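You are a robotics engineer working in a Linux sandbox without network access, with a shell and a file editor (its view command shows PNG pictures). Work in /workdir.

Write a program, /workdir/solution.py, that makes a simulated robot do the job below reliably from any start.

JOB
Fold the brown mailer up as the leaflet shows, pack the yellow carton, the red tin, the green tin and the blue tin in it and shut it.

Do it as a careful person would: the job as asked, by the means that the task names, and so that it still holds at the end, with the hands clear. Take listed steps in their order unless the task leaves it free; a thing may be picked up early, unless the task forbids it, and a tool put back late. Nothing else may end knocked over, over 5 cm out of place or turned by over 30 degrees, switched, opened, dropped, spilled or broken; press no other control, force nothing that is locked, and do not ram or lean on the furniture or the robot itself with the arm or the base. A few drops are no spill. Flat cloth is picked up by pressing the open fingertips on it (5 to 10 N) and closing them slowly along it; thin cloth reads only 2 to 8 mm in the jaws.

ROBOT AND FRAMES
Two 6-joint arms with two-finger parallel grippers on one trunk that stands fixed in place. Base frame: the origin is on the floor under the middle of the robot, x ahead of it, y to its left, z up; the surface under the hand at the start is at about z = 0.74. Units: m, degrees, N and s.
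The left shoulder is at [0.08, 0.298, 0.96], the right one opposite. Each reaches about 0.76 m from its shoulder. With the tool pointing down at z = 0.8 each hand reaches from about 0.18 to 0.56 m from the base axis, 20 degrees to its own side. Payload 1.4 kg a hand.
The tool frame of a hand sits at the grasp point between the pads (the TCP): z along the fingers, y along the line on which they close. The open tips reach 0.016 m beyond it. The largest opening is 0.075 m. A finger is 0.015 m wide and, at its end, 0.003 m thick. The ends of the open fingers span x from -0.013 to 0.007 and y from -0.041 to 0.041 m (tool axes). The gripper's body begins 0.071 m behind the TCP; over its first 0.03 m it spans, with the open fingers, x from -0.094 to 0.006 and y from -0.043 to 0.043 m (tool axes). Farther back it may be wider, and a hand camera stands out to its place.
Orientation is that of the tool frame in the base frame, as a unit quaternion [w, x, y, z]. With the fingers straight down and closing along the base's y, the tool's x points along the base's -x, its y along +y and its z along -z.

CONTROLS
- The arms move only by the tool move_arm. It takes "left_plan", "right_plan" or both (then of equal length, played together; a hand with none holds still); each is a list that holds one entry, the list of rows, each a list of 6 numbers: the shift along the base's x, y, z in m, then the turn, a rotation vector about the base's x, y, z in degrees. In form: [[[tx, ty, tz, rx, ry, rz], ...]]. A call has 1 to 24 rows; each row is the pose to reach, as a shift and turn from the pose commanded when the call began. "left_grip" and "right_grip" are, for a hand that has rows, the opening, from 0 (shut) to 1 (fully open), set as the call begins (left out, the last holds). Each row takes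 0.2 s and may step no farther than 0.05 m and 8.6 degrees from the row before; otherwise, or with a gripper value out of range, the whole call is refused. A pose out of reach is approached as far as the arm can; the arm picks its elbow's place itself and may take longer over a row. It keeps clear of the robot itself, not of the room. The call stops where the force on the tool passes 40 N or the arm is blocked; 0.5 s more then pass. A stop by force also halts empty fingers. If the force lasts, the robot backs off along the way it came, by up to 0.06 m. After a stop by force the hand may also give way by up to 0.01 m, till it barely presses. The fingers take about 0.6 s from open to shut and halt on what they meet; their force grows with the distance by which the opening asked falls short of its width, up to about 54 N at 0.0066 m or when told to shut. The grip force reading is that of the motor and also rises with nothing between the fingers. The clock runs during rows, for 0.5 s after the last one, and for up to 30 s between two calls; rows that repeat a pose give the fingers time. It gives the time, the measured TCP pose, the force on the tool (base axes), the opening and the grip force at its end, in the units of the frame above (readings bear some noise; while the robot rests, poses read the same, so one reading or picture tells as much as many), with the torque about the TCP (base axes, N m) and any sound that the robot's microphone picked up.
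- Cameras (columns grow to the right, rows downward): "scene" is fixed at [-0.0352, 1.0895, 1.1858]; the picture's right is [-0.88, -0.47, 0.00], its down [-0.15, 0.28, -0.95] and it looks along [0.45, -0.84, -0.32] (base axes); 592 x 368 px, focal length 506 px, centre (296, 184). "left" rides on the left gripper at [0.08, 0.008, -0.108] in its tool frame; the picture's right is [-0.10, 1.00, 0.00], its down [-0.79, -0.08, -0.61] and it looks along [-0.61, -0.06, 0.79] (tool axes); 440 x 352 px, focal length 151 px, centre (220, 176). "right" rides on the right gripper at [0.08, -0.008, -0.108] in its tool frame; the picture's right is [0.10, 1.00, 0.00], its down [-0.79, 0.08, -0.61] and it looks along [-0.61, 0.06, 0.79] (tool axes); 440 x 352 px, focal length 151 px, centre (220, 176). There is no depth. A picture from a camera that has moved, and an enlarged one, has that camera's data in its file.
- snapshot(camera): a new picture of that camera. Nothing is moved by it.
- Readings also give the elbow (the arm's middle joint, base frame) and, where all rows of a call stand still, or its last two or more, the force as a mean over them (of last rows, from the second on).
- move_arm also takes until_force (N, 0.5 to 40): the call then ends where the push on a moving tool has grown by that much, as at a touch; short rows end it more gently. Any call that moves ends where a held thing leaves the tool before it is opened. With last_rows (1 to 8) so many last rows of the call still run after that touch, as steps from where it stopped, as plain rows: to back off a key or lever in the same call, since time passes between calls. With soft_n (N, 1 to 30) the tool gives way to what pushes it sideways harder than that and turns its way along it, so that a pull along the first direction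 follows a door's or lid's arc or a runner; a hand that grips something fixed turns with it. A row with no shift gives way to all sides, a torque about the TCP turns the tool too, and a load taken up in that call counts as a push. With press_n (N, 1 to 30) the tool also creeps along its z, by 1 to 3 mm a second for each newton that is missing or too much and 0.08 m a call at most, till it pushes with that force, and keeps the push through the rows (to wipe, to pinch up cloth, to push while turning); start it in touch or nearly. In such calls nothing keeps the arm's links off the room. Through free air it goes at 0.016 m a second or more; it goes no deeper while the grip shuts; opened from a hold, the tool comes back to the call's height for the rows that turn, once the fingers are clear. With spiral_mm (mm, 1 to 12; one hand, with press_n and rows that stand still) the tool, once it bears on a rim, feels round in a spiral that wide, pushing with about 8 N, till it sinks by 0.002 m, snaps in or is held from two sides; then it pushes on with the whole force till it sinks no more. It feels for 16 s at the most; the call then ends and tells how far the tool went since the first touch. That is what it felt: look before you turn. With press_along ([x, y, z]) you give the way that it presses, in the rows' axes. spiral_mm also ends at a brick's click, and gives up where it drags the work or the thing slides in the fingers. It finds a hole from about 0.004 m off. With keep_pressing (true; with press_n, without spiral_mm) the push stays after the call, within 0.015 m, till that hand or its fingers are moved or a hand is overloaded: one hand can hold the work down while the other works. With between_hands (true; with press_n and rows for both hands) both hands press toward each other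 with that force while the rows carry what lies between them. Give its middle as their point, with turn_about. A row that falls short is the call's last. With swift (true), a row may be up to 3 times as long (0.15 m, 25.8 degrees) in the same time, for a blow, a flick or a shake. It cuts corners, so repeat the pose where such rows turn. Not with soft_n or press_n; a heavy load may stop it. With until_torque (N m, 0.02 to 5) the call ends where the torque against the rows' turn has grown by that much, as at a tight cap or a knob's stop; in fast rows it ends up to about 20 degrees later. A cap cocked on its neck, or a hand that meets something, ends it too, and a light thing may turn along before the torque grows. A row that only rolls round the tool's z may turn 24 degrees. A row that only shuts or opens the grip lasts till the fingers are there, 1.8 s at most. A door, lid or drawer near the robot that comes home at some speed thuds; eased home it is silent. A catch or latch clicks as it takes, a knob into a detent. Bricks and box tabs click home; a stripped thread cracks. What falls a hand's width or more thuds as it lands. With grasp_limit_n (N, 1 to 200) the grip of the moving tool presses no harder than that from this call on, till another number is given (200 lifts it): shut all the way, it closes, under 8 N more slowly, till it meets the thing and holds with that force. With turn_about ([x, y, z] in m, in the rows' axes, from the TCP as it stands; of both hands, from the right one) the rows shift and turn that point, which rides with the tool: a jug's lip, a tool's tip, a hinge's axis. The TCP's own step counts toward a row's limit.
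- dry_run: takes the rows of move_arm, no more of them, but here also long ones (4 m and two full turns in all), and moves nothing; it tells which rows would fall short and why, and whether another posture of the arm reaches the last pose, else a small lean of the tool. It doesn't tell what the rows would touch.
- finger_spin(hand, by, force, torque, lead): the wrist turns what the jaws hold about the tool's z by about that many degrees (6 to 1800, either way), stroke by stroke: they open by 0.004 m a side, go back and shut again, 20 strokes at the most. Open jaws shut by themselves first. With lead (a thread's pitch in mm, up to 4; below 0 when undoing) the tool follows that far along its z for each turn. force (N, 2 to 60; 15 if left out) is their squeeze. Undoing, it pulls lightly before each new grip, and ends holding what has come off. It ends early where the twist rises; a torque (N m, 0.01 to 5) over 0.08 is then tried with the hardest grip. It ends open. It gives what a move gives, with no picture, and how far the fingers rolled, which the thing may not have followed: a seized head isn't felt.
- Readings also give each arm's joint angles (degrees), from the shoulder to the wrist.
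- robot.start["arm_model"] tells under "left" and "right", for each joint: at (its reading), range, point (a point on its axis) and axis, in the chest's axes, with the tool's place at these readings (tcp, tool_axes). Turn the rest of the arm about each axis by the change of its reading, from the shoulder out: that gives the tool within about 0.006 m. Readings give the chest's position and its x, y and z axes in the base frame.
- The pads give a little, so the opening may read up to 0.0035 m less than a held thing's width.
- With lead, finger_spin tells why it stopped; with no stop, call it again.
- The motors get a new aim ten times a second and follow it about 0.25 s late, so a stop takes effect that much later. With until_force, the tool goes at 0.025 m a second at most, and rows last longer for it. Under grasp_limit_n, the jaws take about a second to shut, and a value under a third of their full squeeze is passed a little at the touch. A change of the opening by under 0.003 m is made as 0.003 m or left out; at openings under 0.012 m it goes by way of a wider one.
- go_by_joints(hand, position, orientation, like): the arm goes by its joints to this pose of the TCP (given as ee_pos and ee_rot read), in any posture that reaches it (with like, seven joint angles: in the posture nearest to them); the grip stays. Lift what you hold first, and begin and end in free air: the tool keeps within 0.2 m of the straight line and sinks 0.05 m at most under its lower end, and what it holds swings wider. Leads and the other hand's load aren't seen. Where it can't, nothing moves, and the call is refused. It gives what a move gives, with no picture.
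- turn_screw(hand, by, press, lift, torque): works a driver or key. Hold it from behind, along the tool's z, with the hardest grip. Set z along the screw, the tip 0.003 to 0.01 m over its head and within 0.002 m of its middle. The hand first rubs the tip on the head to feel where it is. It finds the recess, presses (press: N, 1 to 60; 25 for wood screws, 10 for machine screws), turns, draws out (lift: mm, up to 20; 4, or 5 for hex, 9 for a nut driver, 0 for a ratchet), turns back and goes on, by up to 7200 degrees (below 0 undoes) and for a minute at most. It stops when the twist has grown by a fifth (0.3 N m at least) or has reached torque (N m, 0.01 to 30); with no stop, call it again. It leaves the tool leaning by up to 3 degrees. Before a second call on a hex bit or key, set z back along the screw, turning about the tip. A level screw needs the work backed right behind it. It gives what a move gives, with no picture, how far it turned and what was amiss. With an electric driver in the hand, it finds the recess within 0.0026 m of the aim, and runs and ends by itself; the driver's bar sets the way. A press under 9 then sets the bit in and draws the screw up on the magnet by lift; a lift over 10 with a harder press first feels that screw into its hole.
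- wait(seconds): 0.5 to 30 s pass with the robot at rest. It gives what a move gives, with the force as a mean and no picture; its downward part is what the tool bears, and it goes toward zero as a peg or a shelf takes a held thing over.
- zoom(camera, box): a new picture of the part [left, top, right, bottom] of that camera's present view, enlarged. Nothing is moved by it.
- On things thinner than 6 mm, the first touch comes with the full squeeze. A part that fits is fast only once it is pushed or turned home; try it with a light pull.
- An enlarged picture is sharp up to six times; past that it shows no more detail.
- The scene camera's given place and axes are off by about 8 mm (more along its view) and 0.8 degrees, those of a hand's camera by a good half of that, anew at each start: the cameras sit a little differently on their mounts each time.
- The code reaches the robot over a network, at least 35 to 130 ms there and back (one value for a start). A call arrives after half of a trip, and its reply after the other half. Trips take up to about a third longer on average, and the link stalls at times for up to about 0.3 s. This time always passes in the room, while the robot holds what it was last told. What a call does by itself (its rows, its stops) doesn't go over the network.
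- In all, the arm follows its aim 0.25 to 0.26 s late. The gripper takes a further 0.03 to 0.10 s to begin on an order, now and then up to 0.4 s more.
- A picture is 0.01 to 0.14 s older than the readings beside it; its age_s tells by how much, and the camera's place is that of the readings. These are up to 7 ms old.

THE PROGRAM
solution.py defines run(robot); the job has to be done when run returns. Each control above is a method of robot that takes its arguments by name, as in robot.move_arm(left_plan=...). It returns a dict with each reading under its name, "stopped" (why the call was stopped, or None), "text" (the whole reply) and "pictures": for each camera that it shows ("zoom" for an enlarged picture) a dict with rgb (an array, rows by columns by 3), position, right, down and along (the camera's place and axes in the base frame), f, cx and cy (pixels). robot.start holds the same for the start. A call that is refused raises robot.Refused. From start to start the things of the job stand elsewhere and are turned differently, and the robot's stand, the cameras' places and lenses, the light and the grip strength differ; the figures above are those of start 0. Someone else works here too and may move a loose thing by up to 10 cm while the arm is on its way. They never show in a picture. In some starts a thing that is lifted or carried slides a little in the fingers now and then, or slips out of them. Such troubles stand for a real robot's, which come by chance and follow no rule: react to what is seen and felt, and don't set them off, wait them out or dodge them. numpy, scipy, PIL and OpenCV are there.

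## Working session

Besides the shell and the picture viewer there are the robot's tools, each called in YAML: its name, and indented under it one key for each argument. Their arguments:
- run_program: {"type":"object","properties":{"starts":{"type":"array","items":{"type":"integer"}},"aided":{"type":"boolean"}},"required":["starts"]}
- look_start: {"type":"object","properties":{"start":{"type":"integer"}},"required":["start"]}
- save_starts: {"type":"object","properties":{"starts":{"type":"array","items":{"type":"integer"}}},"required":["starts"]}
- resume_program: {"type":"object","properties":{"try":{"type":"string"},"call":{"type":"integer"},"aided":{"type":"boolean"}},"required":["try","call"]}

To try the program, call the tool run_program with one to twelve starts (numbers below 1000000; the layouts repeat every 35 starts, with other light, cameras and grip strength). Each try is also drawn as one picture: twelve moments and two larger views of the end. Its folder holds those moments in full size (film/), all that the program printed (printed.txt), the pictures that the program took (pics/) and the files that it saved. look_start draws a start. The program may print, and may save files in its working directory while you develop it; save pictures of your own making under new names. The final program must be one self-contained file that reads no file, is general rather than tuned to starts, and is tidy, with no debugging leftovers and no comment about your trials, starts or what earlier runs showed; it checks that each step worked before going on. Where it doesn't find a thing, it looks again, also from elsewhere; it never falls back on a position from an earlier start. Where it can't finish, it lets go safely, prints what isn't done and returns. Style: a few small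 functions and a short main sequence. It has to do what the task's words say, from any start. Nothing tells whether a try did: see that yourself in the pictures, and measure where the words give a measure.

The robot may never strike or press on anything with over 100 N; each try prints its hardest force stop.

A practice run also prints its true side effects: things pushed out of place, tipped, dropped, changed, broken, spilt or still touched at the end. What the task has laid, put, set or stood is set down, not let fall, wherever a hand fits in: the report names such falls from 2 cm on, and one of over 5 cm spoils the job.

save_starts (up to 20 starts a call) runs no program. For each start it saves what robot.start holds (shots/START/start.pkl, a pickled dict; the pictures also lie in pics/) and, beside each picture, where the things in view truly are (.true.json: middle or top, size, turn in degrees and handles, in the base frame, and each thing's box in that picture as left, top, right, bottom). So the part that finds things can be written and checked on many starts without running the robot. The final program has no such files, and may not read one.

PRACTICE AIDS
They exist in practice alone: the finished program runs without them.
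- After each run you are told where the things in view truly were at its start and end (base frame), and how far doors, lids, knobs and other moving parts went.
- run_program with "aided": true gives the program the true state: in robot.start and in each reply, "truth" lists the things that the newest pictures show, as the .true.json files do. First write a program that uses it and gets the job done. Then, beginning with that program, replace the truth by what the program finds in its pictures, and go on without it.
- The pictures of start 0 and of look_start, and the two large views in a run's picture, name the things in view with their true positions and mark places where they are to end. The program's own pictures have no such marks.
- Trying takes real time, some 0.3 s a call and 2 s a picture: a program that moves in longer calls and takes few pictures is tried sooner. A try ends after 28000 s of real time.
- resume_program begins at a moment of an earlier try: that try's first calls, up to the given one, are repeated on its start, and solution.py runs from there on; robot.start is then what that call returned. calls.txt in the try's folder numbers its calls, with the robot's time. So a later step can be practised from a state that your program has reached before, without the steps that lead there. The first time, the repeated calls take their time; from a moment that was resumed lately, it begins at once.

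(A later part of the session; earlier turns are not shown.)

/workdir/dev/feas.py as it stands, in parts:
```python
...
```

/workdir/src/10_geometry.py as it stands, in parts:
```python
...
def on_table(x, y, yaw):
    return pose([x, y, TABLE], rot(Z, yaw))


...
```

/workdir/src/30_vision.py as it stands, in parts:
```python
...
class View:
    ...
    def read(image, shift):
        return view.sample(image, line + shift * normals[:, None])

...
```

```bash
    cell.robot.wait(seconds=15)
    let_go(cell, arm, 0.06 * Z)
'''
open(p,'w').write(s)
E
cat > src/86_steps.py <<'E'


# ---------------------------------------------------------------- the steps of the leaflet

class Fold:
    """One step: the hands and strokes that can do it, the other hand's hold, and the crease angles that it leaves.

    It has worked where the first of these creases stands within the span.
    """

    def __init__(self, what, hands, ways, play, hold, leaves, span, locks=()):
        self.what, self.hands, self.ways, self.play, self.hold = what, hands, ways, play, hold
        self.leaves, self.span, self.locks = leaves, span, locks

    def done(self, mailer):
        return self.span[0] <= mailer.angles[next(iter(self.leaves))] <= self.span[1]

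    def plan(self, cell):
        """The best stroke with its hold, and their score; None where there is no way."""
        strokes, plans = [stroke for name in self.hands for stroke in self.ways(cell, cell.arms[name])], []
        for stroke in sorted(strokes, key=lambda stroke: -stroke.score):
            if self.hold is None:
                return stroke.score, stroke, None
            if not plans or stroke.score + 6 > max(plan[0] for plan in plans):
                plans += [(stroke.score + hold.score, stroke, hold)
                          for hold in self.hold.ways(cell, cell.other(stroke.arm), stroke.shapes, stroke.balls())]
        return max(plans, key=lambda plan: plan[0], default=None)

    def do(self, cell, stroke, hold):
        """Play the stroke, clear the hands away, and look at what came of it."""
        holding = False
        try:
            if hold:
                self.hold.take(cell, hold)
                holding = True
            self.play(cell, stroke)
            cell.mailer, was = cell.mailer.folded(self.leaves), cell.mailer
        except Upset:
            was = cell.mailer
            withdraw(cell, stroke.arm if holding or not hold else hold.arm)
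        if holding:
            self.hold.leave(cell, hold.arm)
        stand_back(cell)
        cell.mailer = was
        cell.look(self.leaves)
        if self.done(cell.mailer):
            cell.mailer = cell.mailer.folded(dict.fromkeys(self.locks, 90))
            cell.loose -= set(self.locks)


def withdraw(cell, arm):
    let_go(cell, arm, -0.05 * arm.tool[:3, 2], min(arm.gap + 0.02, FULL_GAP) if arm.gap > 0.001 else None)


def stand_back(cell):
    for arm in sorted(cell.arms.values(), key=lambda arm: -arm.tip[2]):
        cell.park(arm)


def pry(name, width, alongs, rest):
    return Fold('pry up the ' + name, SIDE, partial(pry_ways, name=name, width=width, alongs=alongs), pry_up, None,
                {name: rest}, (0.55 * rest, 180))


def ear(side, end):
    return Fold(f'turn in the {side} {end} ear', [side], partial(ear_ways, end=end), partial(sweep, free=2, back=4),
                Press((0, -0.02, 0.02), SIDE[side] * np.array([0, -0.03, -0.06])), {f'{side} {end} ear': 84}, (62, 120))


def upright(name):
    return Fold(f'set the {name} wall upright', ['left'], partial(upright_ways, name=name), partial(sweep, free=1, back=2, way=Z),
                Press((0, -0.02, 0.02), (-0.03, -0.06)), {name: 87}, (82, 105))


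def side_wall(side, hold):
    locks = [*side_angles(side, 90, 90, 90), side + ' front ear', side + ' back ear', 'front', 'back']
    return [Fold(f'raise the {side} side', [side], side_raise_ways, raise_side, hold, side_angles(side, 50, 50, 24), (35, 100)),
            Fold(f'roll over the {side} side', [side], side_roll_ways, roll_side, hold, side_angles(side, 90, 90, 90), (80, 100), locks)]


def wing(side):
    return Fold(f'fold the {side} wing', [side], wing_ways, fold_wing, Pinch(), {side + ' wing': 93}, (84, 112))


END_WALLS = [
    pry('right wing', 0.0568, near(0.017, 0.012, 1, 2), 14),
    pry('front', 0.0646, {-0.05: 0, 0.05: 0, -0.075: 2, 0.075: 2}, 26),
    Fold('fold up the front wall', SIDE, front_wall_ways, partial(sweep, free=2, back=5, most=1.3, way=Z),
         Press((0.04, 0.055), (0, -0.04, 0.04)), {'front': 87, 'left front ear': -20, 'right front ear': -20}, (77, 105)),
    Fold('lift the lid', ['right'], lid_lift_ways, partial(sweep, free=3, back=2, way=Z),
         Press((0, -0.015), (0.03, 0.06, 0)), {'back': 50, 'lid': 4, 'right wing': 25}, (36, 105)),
    Fold('fold up the back wall', ['right'], back_wall_ways, partial(sweep, free=2, back=5, most=1.3),
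         Press((0, 0.02, -0.02), (0.19, 0.205)), {'back': 88, 'right wing': 20, 'left back ear': -17, 'right back ear': -17}, (77, 105)),
    Fold('straighten the right wing', ['right'],
         partial(flap_ways, name='right wing', points={(0.205, 0.127): 0}, far={'right wing': -24}, rest={'right wing': -2}), turn_flap,
         Press((0, -0.02, 0.02), (0.06, 0.03, 0.15)), {'right wing': -2}, (-20, 8))]
SIDE_WALLS = [
    *[pry(side + ' inner', 0.0643, {0: 0, -0.008: 1}, 16) for side in SIDE],
    *[ear(side, end) for side in SIDE for end in ('front', 'back')],
    upright('back'), upright('front'),
    *side_wall('left', Press((0, -0.02, 0.02), (-0.03, -0.06))), *side_wall('right', Pinch())]
FLAPS = [
    wing('left'), wing('right'),
    Fold('fold the tuck', SIDE, partial(flap_ways, name='tuck', points={(0.278, 0.06): 0, (0.278, 0.04): 1, (0.278, 0.02): 2},
                                        far={'tuck': 105, 'lid': -40}, rest={'tuck': 62, 'lid': 8}), turn_flap,
         Pinch(), {'tuck': 62, 'lid': -3}, (48, 95))]
LID = [Fold('shut the lid', SIDE, shut_ways, shut_lid, None, {'lid': 90, 'tuck': 90}, (84, 100))]
E
sed -i 's/^import itertools/import itertools\nfrom functools import partial/' src/10_geometry.py
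cat > dev/feas.py <<'E'
exec(open('/workdir/dev/lib.py').read())
import time
class Fake:
    def __init__(s,start): s.start=start
def blank_cell(s=14):
    d,T=shot(s); cell=Cell(Fake(d)); cell.leaflet=on_table(2,2,0); return cell
STAGES={'end':END_WALLS,'side':SIDE_WALLS,'flaps':FLAPS,'lid':LID}
def angles_before(stage):
    a={}
    for k,folds in STAGES.items():
        if k==stage: return a
        for f in folds: a|=f.leaves|dict.fromkeys(f.locks,90)
        if k=='end': a|={'front':84,'back':84,'lid':0}
def scores(cell,stage,place,only=None):
    cell.mailer=Mailer(place,angles_before(stage)); out=[]; ts=[]
    for i,f in enumerate(STAGES[stage]):
        if only is None or i in only:
            t=time.time(); p=f.plan(cell); ts.append(time.time()-t)
            out.append('   --    ' if p is None else f'{p[1].arm.name[0]}{p[1].score:3.0f}'+(f'/{p[2].score:3.0f} ' if p[2] else '     '))
        cell.mailer=cell.mailer.folded(f.leaves|dict.fromkeys(f.locks,90))
    return ' '.join(out),np.array(ts)
if __name__=='__main__':
    cell=blank_cell()
    for stage,p in (('end',(0.39,-0.06,-36)),('side',(0.39,-0.06,0)),('flaps',(0.37,-0.05,0)),('lid',(0.35,-0.02,-30))):
        print(stage,*scores(cell,stage,on_table(*p)))
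E
python3 dev/feas.py
```

```text
end r -0      r 11      l  4/ 10  r 12/  7  r 12/  8  r 12/  5  [0.12 0.17 0.8  0.44 0.6  0.4 ]
side l  4      r  4      l 11/  6  l  9/  7  r 10/  4  r  9/  7  l  3/  7  l 12/  2  l  7/  4  l -1/  4  r  4/  5  r -3/  4  [0.12 0.1  1.44 1.42 3.05 1.31 0.52 1.19 1.72 0.63 0.57 0.22]
flaps l  9/  5  r 12/  5  l 10/  2  [0.83 0.45 0.48]
lid r  7      [0.15]
```

```bash
cd /workdir && cat > dev/t.py <<'E'
exec(open('/workdir/dev/feas.py').read().split("if __name__")[0])
cell=blank_cell()
stage=sys.argv[1]; xs,ys,yaws=[eval(a) for a in sys.argv[2:5]]; only=eval(sys.argv[5]) if len(sys.argv)>5 else None
for x in xs:
    for y in ys:
        for yaw in yaws:
            s,t=scores(cell,stage,on_table(x,y,yaw),only); print(f'{x:.3f} {y:6.2f} {yaw:4d} |',s,f'| {t.sum():.1f}',flush=True)
E
export OMP_NUM_THREADS=1 OPENBLAS_NUM_THREADS=1
(timeout 560 python3 dev/t.py end "[0.33,0.36]" "[-0.18,-0.12,-0.06,0]" "[-52,-44,-36,-28,-20]" > /tmp/f1.txt &  timeout 560 python3 dev/t.py end "[0.39,0.42]" "[-0.18,-0.12,-0.06,0]" "[-52,-44,-36,-28,-20]" > /tmp/f2.txt; wait); cat /tmp/f1.txt /tmp/f2.txt
```

```text
0.330  -0.18  -52 | r  6      r 11      l  2/ 10  r  1/  7  r 12/  5  r  9/  4  | 2.4
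0.330  -0.18  -44 | r  6      r 11      l-13/ 12  r 12/  1  r 12/  7  r 10/  5  | 3.7
0.330  -0.18  -36 | r  6      r 11         --     r 12/  1  r  9/  8  r  6/  5  | 3.1
0.330  -0.18  -28 | r  7      r 10         --     r 12/  0  r  7/  7  r 12/  5  | 3.4
0.330  -0.18  -20 | r  7      r  9         --     r 12/ -1  r  3/  8  r 12/  2  | 4.5
0.330  -0.12  -52 | r  4      r 11      l  2/ 10     --     r 12/  7  r  8/  5  | 2.1
0.330  -0.12  -44 | r  4      r 11         --     r 12/  1  r 12/  8  r  9/  5  | 4.3
0.330  -0.12  -36 | r  4      r 11         --     r 12/  1  r 12/  8  r 10/  5  | 4.8
0.330  -0.12  -28 | r  4      r  9         --     r 12/ -1  r  9/  8  r 12/  5  | 4.6
0.330  -0.12  -20 | r  4      r  9         --     r 12/ -1  r  8/  8  r  8/  2  | 5.9
0.330  -0.06  -52 | r  3      r 11      l -2/ 10     --     r 12/  8  r 10/  5  | 2.3
0.330  -0.06  -44 | r  2      r 11         --     r  9/  1  r 12/  8  r 10/  5  | 5.1
0.330  -0.06  -36 | r  2      r 11         --     r 12/  1  r 12/  8  r 10/  5  | 5.0
0.330  -0.06  -28 | r  2      r  9         --     r 12/ -1  r 12/  8  r 12/  5  | 4.9
0.330  -0.06  -20 | r  2      r  9         --     r 12/ -1  r  9/  8  r 12/  2  | 5.0
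0.330   0.00  -52 | r  2      r  9         --        --     r 12/  8  r 10/  7  | 2.0
0.330   0.00  -44 | r -0      r 11         --     r  9/  2  r 12/  8  r 10/  5  | 5.1
0.330   0.00  -36 | r -1      r  9         --     r 12/  1  r 12/  8  r 10/  5  | 5.5
0.330   0.00  -28 | r -1      r  9         --     r 12/ -1  r 12/  8  r 12/  5  | 5.6
0.330   0.00  -20 | r  0      r  7         --     r 12/ -1  r 12/  8  r 12/  2  | 6.8
0.360  -0.18  -52 | r  4      r 11      l  6/ 10  r 11/  7  r 12/  4  r 10/  4  | 2.8
0.360  -0.18  -44 | r  4      r 11      l  4/ 10  r 12/  7  r 11/  8  r 10/  4  | 2.3
0.360  -0.18  -36 | r  4      r  9      l -8/ 12  r 12/  7  r  9/  8  r 10/  5  | 2.4
0.360  -0.18  -28 | r  4      r  9         --     r 12/  1  r  5/  8  r 10/  5  | 3.2
0.360  -0.18  -20 | r  5      r  9         --     r 12/  5  r  3/  8  r 11/  5  | 2.6
0.360  -0.12  -52 | r  2      r 11      l  6/  9  r 10/  7  r 12/  5  r 10/  4  | 3.0
0.360  -0.12  -44 | r  2      r 11      l  4/ 10  r 12/  7  r 12/  8  r 10/  5  | 2.6
0.360  -0.12  -36 | r  2      r  9      l-11/ 12  r 12/  7  r 12/  8  r 12/  5  | 3.1
0.360  -0.12  -28 | r  2      r  9         --     r 12/  1  r  9/  8  r 12/  5  | 4.8
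0.360  -0.12  -20 | r  4      r  9         --     r 12/  3  r  5/  8  r  9/  5  | 4.7
0.360  -0.06  -52 | r  1      r 11      l  6/  9  r  8/  7  r 12/  7  r 10/  5  | 2.9
0.360  -0.06  -44 | r  0      r 11      l  4/ 10  r 12/  7  r 12/  8  r 10/  5  | 3.0
0.360  -0.06  -36 | r  0      r  9         --     r 12/  7  r 12/  8  r 12/  5  | 2.9
0.360  -0.06  -28 | r  0      r  9         --     r 12/  1  r 11/  8  r 12/  5  | 5.5
0.360  -0.06  -20 | r  1      r  9         --     r 12/  1  r  9/  8  r 12/  5  | 5.4
0.360   0.00  -52 | r -1      r  9      l  2/  9  r 10/  7  r 12/  7  r 10/  5  | 3.1
0.360   0.00  -44 | l -2      r  9      l -1/ 10  r 12/  7  r 12/  8  r 10/  5  | 3.2
0.360   0.00  -36 | r -3      r  9         --     r 12/  7  r 12/  8  r 12/  5  | 2.9
0.360   0.00  -28 | r -3      r  8         --     r 12/  1  r 12/  8  r 12/  5  | 5.6
0.360   0.00  -20 | r -3      r  9         --     r 12/ -0  r  9/  8  r 12/  5  | 6.2
0.390  -0.18  -52 | r  2      r 11      l 11/  9  r 12/  7  r 12/  4  r 11/  4  | 2.4
0.390  -0.18  -44 | r  2      r 11      l  6/ 10  r 12/  7  r  9/  5  r 12/  4  | 2.8
0.390  -0.18  -36 | r  3      r 10      l  4/ 10  r 12/  7  r  9/  5  r 12/  5  | 2.2
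0.390  -0.18  -28 | r  4      r  9      l -6/ 12  r 12/  7  r  3/  8  r  7/  5  | 2.6
0.390  -0.18  -20 | r  4      r  8         --     r 10/  6  r  2/  7  r  9/  5  | 2.0
0.390  -0.12  -52 | r  0      r 11      l  9/ 10  r 12/  7  r 12/  5  r 11/  4  | 2.6
0.390  -0.12  -44 | r  1      r 11      l  6/ 10  r 12/  7  r 12/  5  r 12/  5  | 2.2
0.390  -0.12  -36 | r  2      r 11      l  4/ 10  r 12/  7  r  9/  8  r 12/  5  | 2.3
0.390  -0.12  -28 | r  2      r  9      l -7/ 12  r 12/  7  r  9/  8  r 12/  5  | 2.6
0.390  -0.12  -20 | r  1      r  8         --     r 12/  6  r  3/  8  r  9/  5  | 2.4
0.390  -0.06  -52 | r -2      r 11      l  9/ 10  r 11/  7  r 12/  5  r 11/  5  | 3.0
0.390  -0.06  -44 | r -2      r 11      l  6/  9  r 12/  7  r 12/  7  r 12/  5  | 2.7
0.390  -0.06  -36 | r -0      r 11      l  4/ 10  r 12/  7  r 12/  8  r 12/  5  | 2.7
0.390  -0.06  -28 | r  0      r  9      l-10/ 12  r 12/  7  r  9/  8  r 12/  5  | 3.3
0.390  -0.06  -20 | r  0      r  7         --     r 12/  6  r  9/  8  r 12/  5  | 2.5
0.390   0.00  -52 | l -2      r 11      l  9/ 10  r 12/  7  r 12/  7  r 11/  5  | 2.9
0.390   0.00  -44 | r -4      r 11      l  5/  9  r 12/  7  r 12/  7  r 12/  5  | 2.8
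0.390   0.00  -36 | r -5      r 11      l  1/ 10  r 12/  7  r 12/  8  r 12/  5  | 3.0
0.390   0.00  -28 | r -4      r  9         --     r 12/  7  r 12/  8  r 12/  5  | 3.2
0.390   0.00  -20 | r -5      r  7         --     r 12/  6  r  9/  8  r 12/  5  | 3.3
0.420  -0.18  -52 | r  0      r 11      l 12/ 10  r 12/  7  r 12/  2  r 12/  4  | 2.2
0.420  -0.18  -44 | r  2      r 10      l 12/ 10  r 12/  7  r  9/  4  r 12/  4  | 2.3
0.420  -0.18  -36 | r  1      r  9      l  8/  9  r 12/  7  r  8/  5  r 12/  4  | 2.1
0.420  -0.18  -28 | r  1      r  7      l  5/  9  r 12/  7  r  3/  7  r  8/  5  | 2.0
0.420  -0.18  -20 | r  1      r  6      l -3/ 10  r 10/  7  r  1/  7  r  8/  5  | 2.2
0.420  -0.12  -52 | r -1      r 11      l 12/ 10  r 12/  7  r 12/  4  r 12/  5  | 2.2
0.420  -0.12  -44 | r  0      r 11      l 12/ 10  r 12/  7  r 12/  5  r 12/  4  | 2.1
0.420  -0.12  -36 | r  0      r  9      l  7/  9  r 12/  7  r  9/  8  r 12/  4  | 2.5
0.420  -0.12  -28 | r  0      r  8      l  5/  9  r 12/  7  r  8/  8  r 12/  5  | 2.2
0.420  -0.12  -20 | r  0      r  6      l -3/ 10  r 11/  7  r  3/  8  r 10/  5  | 2.5
0.420  -0.06  -52 | r -4      r 11      l 12/ 10  r 12/  7  r 12/  5  r 12/  5  | 2.7
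0.420  -0.06  -44 | r -3      r 11      l 12/ 10  r 12/  7  r 12/  5  r 12/  4  | 2.6
0.420  -0.06  -36 | r -3      r  9      l  8/  7  r 12/  7  r 12/  8  r 12/  5  | 3.1
0.420  -0.06  -28 | r -3      r  8      l  5/  9  r 12/  7  r  9/  8  r 12/  5  | 3.2
0.420  -0.06  -20 | r -3      r  6      l -3/ 10  r 12/  7  r  5/  8  r 12/  5  | 3.0
0.420   0.00  -52 | r -4      r 11      l 12/ 10  r 12/  7  r 12/  5  r 12/  5  | 3.2
0.420   0.00  -44 | r -6      r 11      l 12/  9  r 12/  7  r 12/  7  r 12/  5  | 2.8
0.420   0.00  -36 | r -5      r  9      l  7/  7  r 12/  7  r 12/  8  r 12/  5  | 3.4
0.420   0.00  -28 | r -7      r  8      l  5/  7  r 12/  7  r 11/  8  r 12/  5  | 3.6
0.420   0.00  -20 | r -7      r  6      l -5/  8  r 12/  7  r  9/  8  r 12/  5  | 4.3
```

```bash
cd /workdir && export OMP_NUM_THREADS=1 OPENBLAS_NUM_THREADS=1
(timeout 570 python3 dev/t.py side "[0.33,0.36]" "[-0.14,-0.07,0]" "[-12,0,12]" > /tmp/f1.txt &  timeout 570 python3 dev/t.py side "[0.39,0.42]" "[-0.14,-0.07,0]" "[-12,0,12]" > /tmp/f2.txt; wait); cat /tmp/f1.txt /tmp/f2.txt
```

```text
0.330  -0.14  -12 | r  4         --     l 11/  4  l  9/  7     --     r  9/  7     --     l 11/  2  l  7/  5  l -1/  5     --        --     | 12.7
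0.330  -0.14    0 | r -3      r -3      l  1/  3  l  9/  5  r -1/  8  r  9/  7  l  3/ -1  l 11/ -6  l  7/  2     --     r  0/  5     --     | 16.4
0.330  -0.14   12 |    --     r  4         --     l  7/  6  r 10/  8  r  5/  7  l  9/  1  l 10/ -6     --        --        --     r -5/  4  | 9.4
0.330  -0.07  -12 | l  4         --     l 11/  5  l  9/  7     --     r  9/  7  l  2/  2  l 11/  6  l  7/  6  l -1/  5     --        --     | 12.2
0.330  -0.07    0 | r -3      r -3      l  1/  3  l  9/  7  r -1/  8  r  9/  7  l  3/  0  l 11/ -6  l  7/  5     --     r  0/  5     --     | 15.9
0.330  -0.07   12 |    --     r  4         --     l  7/  6  r 10/  8  r  9/  7  l  9/  1  l 10/ -6     --        --     r  3/  5     --     | 9.6
0.330   0.00  -12 | l  4         --     l 10/  4  l  9/  7     --     r  9/  7  l  3/  2  l 11/  6  l  7/  7  l -1/  5     --        --     | 11.7
0.330   0.00    0 | l -3      r -3      l  2/  1  l  9/  7  r  2/  0  r  9/  7  l  4/  0  l 11/ -6  l  7/  5     --     r  1/  5     --     | 16.1
0.330   0.00   12 |    --     r  4         --     l  9/  7  r 10/  4  r  9/  7  l  9/  1  l 10/ -6     --        --     r  3/  5     --     | 10.9
0.360  -0.14  -12 | r  4         --     l 11/  6     --        --     r  9/  7     --     l 12/  2  l  7/  5  l -1/  5     --        --     | 10.4
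0.360  -0.14    0 | r  4      r  4      l  9/  6  l  9/  6  r 10/  8  r  9/  7  l  3/  1  l 12/  1  l  7/  2  l -1/  2  r  3/  5     --     | 14.2
0.360  -0.14   12 | r-13      r  4         --     l 10/  7  r 10/  6  r  8/  3  l  6/  2  l 11/ -2     --     l  0/  2     --     r -3/  4  | 9.6
0.360  -0.07  -12 | l  4         --     l 10/  4  l  1/  6     --     r  9/  7     --     l 12/  4  l  7/  5  l -1/  5     --        --     | 13.3
0.360  -0.07    0 | r  4      r  4      l  9/  6  l  9/  7  r 10/  3  r  9/  7  l  3/  1  l 12/  1  l  7/  4  l -1/  4  r  3/  5     --     | 17.2
0.360  -0.07   12 | l-10      r  4         --     l 10/  7  r 10/  8  r  8/  3  l  9/  2  l 11/  1     --     l -1/  2  r  2/  5  r -3/  4  | 10.4
0.360   0.00  -12 | l  4         --     l 10/  4  l  6/  7     --     r 10/  7  l -4/  2  l 12/  6  l  7/  7  l -1/  5     --        --     | 13.0
0.360   0.00    0 | l  4      r  4      l 10/  3  l  9/  7  r 10/  3  r  9/  7  l  3/  1  l 12/  1  l  7/  5  l -1/  5  r  3/  5     --     | 20.2
0.360   0.00   12 |    --     r  4         --     l 10/  7  r 10/  4  r  6/  7  l  9/  2  l 11/  2     --        --     r  4/  5  r -3/  4  | 13.3
0.390  -0.14  -12 | r  4      r  4      l 11/  6     --     r  9/  4  r  9/  7     --     l 12/  3  l  7/  4  l -1/  4  r -1/  5  r -3/  4  | 14.7
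0.390  -0.14    0 | r  4      r  4      l 11/  6  l  9/  7  r 10/  8  r  7/  7  l -2/  7  l 12/  2  l  7/  2  l -1/  2  r  2/  5  r -3/  4  | 15.0
0.390  -0.14   12 | r  4      r  4      l 10/  4  l 10/  7  r 10/  6     --     l  3/  7  l 12/  2  l  0/  2  l  0/  2     --     r -3/  4  | 16.6
0.390  -0.07  -12 | l  4      r  4      l 10/  4     --     r  9/  4  r  9/  7     --     l 12/  3  l  7/  5  l -1/  5  r -4/  5  r -3/  4  | 16.4
0.390  -0.07    0 | r  4      r  4      l 11/  6  l  9/  7  r 10/  4  r  9/  7  l  3/  7  l 12/  2  l  7/  3  l -1/  3  r  4/  5  r -3/  4  | 16.0
0.390  -0.07   12 | r  4      r  4      l 10/  4  l 10/  7  r 10/  8  r -5/  5  l  3/  7  l 12/  2  l  0/  2  l -1/  2  r -1/  5  r -3/  4  | 19.7
0.390   0.00  -12 | l  4      r  4      l 10/  4     --     r 10/  4  r  9/  7     --     l 12/  6  l  7/  7  l -1/  5  r -4/  5  r -3/  3  | 15.1
0.390   0.00    0 | l  4      r  4      l 11/  6  l  9/  7  r 11/  6  r  9/  7  l  3/  7  l 12/  2  l  7/  5  l -1/  5  r  4/  5  r -3/  4  | 10.2
0.390   0.00   12 | l  4      r  4      l 10/  4  l  9/  7  r 10/  4  r -6/  5  l  5/  7  l 12/  2  l  0/  2  l -1/  2  r  4/  5  r -3/  4  | 17.1
0.420  -0.14  -12 | r  4      r  4      l 11/  6     --     r 10/  4  r  9/  7     --     l 12/  3  l  7/  5  l -1/  4  r  4/  5  r -3/  4  | 13.6
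0.420  -0.14    0 | r  4      r  4      l 11/  6  l  7/  8  r 10/  7  r  4/  3     --     l 12/  2  l  7/  5  l -1/  2  r  0/  5  r -3/  4  | 11.0
0.420  -0.14   12 | r  4      r  4      l 11/  6  l  8/  7  r 11/  6     --     l  3/  8  l 12/  9  l  7/  5  l -0/  2     --     r -3/  4  | 10.6
0.420  -0.07  -12 | l  4      r  4      l 10/  4     --     r 11/  4  r  9/  7     --     l 12/  1  l  7/  5  l -1/  5  r  4/  5  r -3/  4  | 15.3
0.420  -0.07    0 | l  4      r  4      l 11/  6  l  8/  7  r 10/  4  r  7/  2     --     l 12/  2  l  7/  5  l -1/  2  r  4/  5  r -3/  4  | 13.9
0.420  -0.07   12 | r  4      r  4      l 11/  6  l  9/  7  r 11/  7     --     l  3/  8  l 12/  9  l  7/  5  l -1/  2     --     r -3/  4  | 10.0
0.420   0.00  -12 | l  4      r  4      l 10/  4     --     r 10/  6  r  9/  7     --     l 12/  1  l  5/  7  l -1/  5  r  4/  5  r -3/  4  | 15.0
0.420   0.00    0 | l  4      r  4      l 11/  4  l  8/  7  r 11/  4  r  8/  7     --     l 12/  3  l  7/  5  l -1/  5  r  4/  5  r -3/  4  | 14.9
0.420   0.00   12 | l  4      r  4      l 10/  6  l  9/  7  r 11/  6     --     l  3/  8  l 12/  2  l  7/  5  l -1/  2  r  2/  5  r -3/  4  | 12.7
```

```bash
cd /workdir && export OMP_NUM_THREADS=1 OPENBLAS_NUM_THREADS=1
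(timeout 570 python3 dev/t.py flaps "[0.31,0.34,0.37,0.40]" "[-0.14,-0.07,0]" "[-24,-12,0,12]" > /tmp/f1.txt &  timeout 570 python3 dev/t.py lid "[0.31,0.34,0.37,0.40]" "[-0.14,-0.07,0]" "[-50,-40,-30,-20,-10]" > /tmp/f2.txt; wait); cat /tmp/f1.txt /tmp/f2.txt
```

```text
0.310  -0.14  -24 | l 11/  5  r 12/  5  r  8/ -3  | 1.1
0.310  -0.14  -12 | l  9/  5  r 12/  5  l 10/ -7  | 1.4
0.310  -0.14    0 | l  9/  5  r 11/  5  l 10/  2  | 1.2
0.310  -0.14   12 | l  7/  5  r 10/  5  l 10/  1  | 1.3
0.310  -0.07  -24 | l 11/  5  r  9/  5  r 10/ -0  | 1.0
0.310  -0.07  -12 | l 10/  5  r 10/  5  r  8/ -3  | 1.6
0.310  -0.07    0 | l  9/  5  r 12/  5  l 10/  2  | 1.2
0.310  -0.07   12 | l  7/  5  r 11/  5  l 10/  2  | 1.6
0.310   0.00  -24 | l 10/  5  r  6/  5  r 10/  2  | 1.0
0.310   0.00  -12 | l 12/  5  r  9/  5  r 10/  2  | 1.4
0.310   0.00    0 | l 10/  5  r 10/  5  l  8/  2  | 1.7
0.310   0.00   12 | l  9/  5  r 12/  5  l 10/  2  | 1.4
0.340  -0.14  -24 | l  7/  5  r 12/  5  r  8/ -3  | 1.2
0.340  -0.14  -12 | l  9/  5  r 12/  5  l  9/  2  | 1.0
0.340  -0.14    0 | l 11/  5  r 11/  5  l 10/  2  | 0.7
0.340  -0.14   12 | l  7/  5  r  9/  5  l 10/  1  | 1.6
0.340  -0.07  -24 | l 10/  5  r  9/  5  r 10/ -0  | 1.1
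0.340  -0.07  -12 | l 10/  5  r 10/  5  l 10/  2  | 1.4
0.340  -0.07    0 | l  9/  5  r 12/  5  l 10/  2  | 1.2
0.340  -0.07   12 | l  7/  5  r 11/  5  l 10/  2  | 1.7
0.340   0.00  -24 | l 10/  5  r  7/  5  r 10/  2  | 1.3
0.340   0.00  -12 | l 12/  5  r  9/  5  l 10/  2  | 1.4
0.340   0.00    0 | l 10/  5  r 10/  5  l 10/  2  | 1.5
0.340   0.00   12 | l  9/  5  r 12/  5  l 10/  2  | 1.4
0.370  -0.14  -24 | l  7/  5  r 11/  5  r  8/ -3  | 1.0
0.370  -0.14  -12 | l  9/  5  r 12/  5  r  6/ -0  | 0.8
0.370  -0.14    0 | l 11/  5  r 11/  5  l 10/  2  | 0.7
0.370  -0.14   12 | l  9/  5  r  9/  5  l 10/  1  | 0.8
0.370  -0.07  -24 | l  7/  5  r  9/  5  r  9/  2  | 1.1
0.370  -0.07  -12 | l 11/  5  r 10/  5  l 10/  2  | 1.4
0.370  -0.07    0 | l  9/  5  r 12/  5  l 10/  2  | 1.3
0.370  -0.07   12 | l  7/  5  r 10/  5  l 10/  2  | 1.5
0.370   0.00  -24 | l  9/  5  r  7/  5  r 10/  2  | 1.5
0.370   0.00  -12 | l 12/  5  r  9/  5  r 10/  2  | 1.2
0.370   0.00    0 | l 10/  5  r 10/  5  r 10/  2  | 1.5
0.370   0.00   12 | l  9/  5  r 12/  5  l 10/  2  | 1.2
0.400  -0.14  -24 | l  7/  5  r 10/  5  r  9/ -0  | 0.9
0.400  -0.14  -12 | l  8/  5  r 12/  5  r  7/  2  | 1.1
0.400  -0.14    0 | l 11/  5  r 10/  5  r  7/  2  | 0.9
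0.400  -0.14   12 | l 10/  5  r  8/  5  l 10/  1  | 0.6
0.400  -0.07  -24 | l  6/  5  r  9/  5  r 10/  2  | 0.9
0.400  -0.07  -12 | l 12/  5  r 10/  5  r 10/  2  | 1.3
0.400  -0.07    0 | l  9/  5  r 12/  5  l 10/  2  | 1.1
0.400  -0.07   12 | l 10/  5  r 10/  5  l 10/  2  | 1.1
0.400   0.00  -24 | l  7/  5  r  7/  5  r 10/  2  | 1.4
0.400   0.00  -12 | l 10/  5  r  9/  5  r 10/  2  | 1.3
0.400   0.00    0 | l 10/  5  r 10/  5  l 10/  2  | 2.0
0.400   0.00   12 | l  9/  5  r 10/  5  l 10/  2  | 1.1
0.310  -0.14  -50 | r  5      | 0.2
0.310  -0.14  -40 |    --     | 0.2
0.310  -0.14  -30 |    --     | 0.2
0.310  -0.14  -20 | r -8      | 0.2
0.310  -0.14  -10 |    --     | 0.1
0.310  -0.07  -50 | r  9      | 0.2
0.310  -0.07  -40 | r -4      | 0.2
0.310  -0.07  -30 | r -8      | 0.2
0.310  -0.07  -20 | r -3      | 0.2
0.310  -0.07  -10 |    --     | 0.1
0.310   0.00  -50 | r 11      | 0.2
0.310   0.00  -40 | r  6      | 0.2
0.310   0.00  -30 | r -6      | 0.2
0.310   0.00  -20 | r -2      | 0.2
0.310   0.00  -10 | r -0      | 0.2
0.340  -0.14  -50 | r  8      | 0.2
0.340  -0.14  -40 | r  2      | 0.2
0.340  -0.14  -30 | r  3      | 0.2
0.340  -0.14  -20 |    --     | 0.1
0.340  -0.14  -10 |    --     | 0.1
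0.340  -0.07  -50 | r  8      | 0.2
0.340  -0.07  -40 | r  7      | 0.2
0.340  -0.07  -30 | r  6      | 0.2
0.340  -0.07  -20 | r  2      | 0.2
0.340  -0.07  -10 |    --     | 0.1
0.340   0.00  -50 | r 10      | 0.2
0.340   0.00  -40 | r  8      | 0.2
0.340   0.00  -30 | r  6      | 0.2
0.340   0.00  -20 | r  6      | 0.2
0.340   0.00  -10 |    --     | 0.1
0.370  -0.14  -50 | r  8      | 0.2
0.370  -0.14  -40 | r  7      | 0.2
0.370  -0.14  -30 | r  0      | 0.2
0.370  -0.14  -20 |    --     | 0.1
0.370  -0.14  -10 |    --     | 0.1
0.370  -0.07  -50 | r 10      | 0.2
0.370  -0.07  -40 | r  7      | 0.2
0.370  -0.07  -30 | r  6      | 0.2
0.370  -0.07  -20 |    --     | 0.1
0.370  -0.07  -10 |    --     | 0.1
0.370   0.00  -50 | r 10      | 0.2
0.370   0.00  -40 | r 10      | 0.2
0.370   0.00  -30 | r  7      | 0.2
0.370   0.00  -20 | r  1      | 0.2
0.370   0.00  -10 |    --     | 0.1
0.400  -0.14  -50 | r  7      | 0.2
0.400  -0.14  -40 | r  6      | 0.2
0.400  -0.14  -30 |    --     | 0.1
0.400  -0.14  -20 |    --     | 0.1
0.400  -0.14  -10 |    --     | 0.1
0.400  -0.07  -50 | r 10      | 0.2
0.400  -0.07  -40 | r  7      | 0.2
0.400  -0.07  -30 | r  3      | 0.2
0.400  -0.07  -20 |    --     | 0.1
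0.400  -0.07  -10 |    --     | 0.1
0.400   0.00  -50 | r 10      | 0.2
0.400   0.00  -40 | r  7      | 0.2
0.400   0.00  -30 | r  7      | 0.2
0.400   0.00  -20 |    --     | 0.1
0.400   0.00  -10 |    --     | 0.1
```

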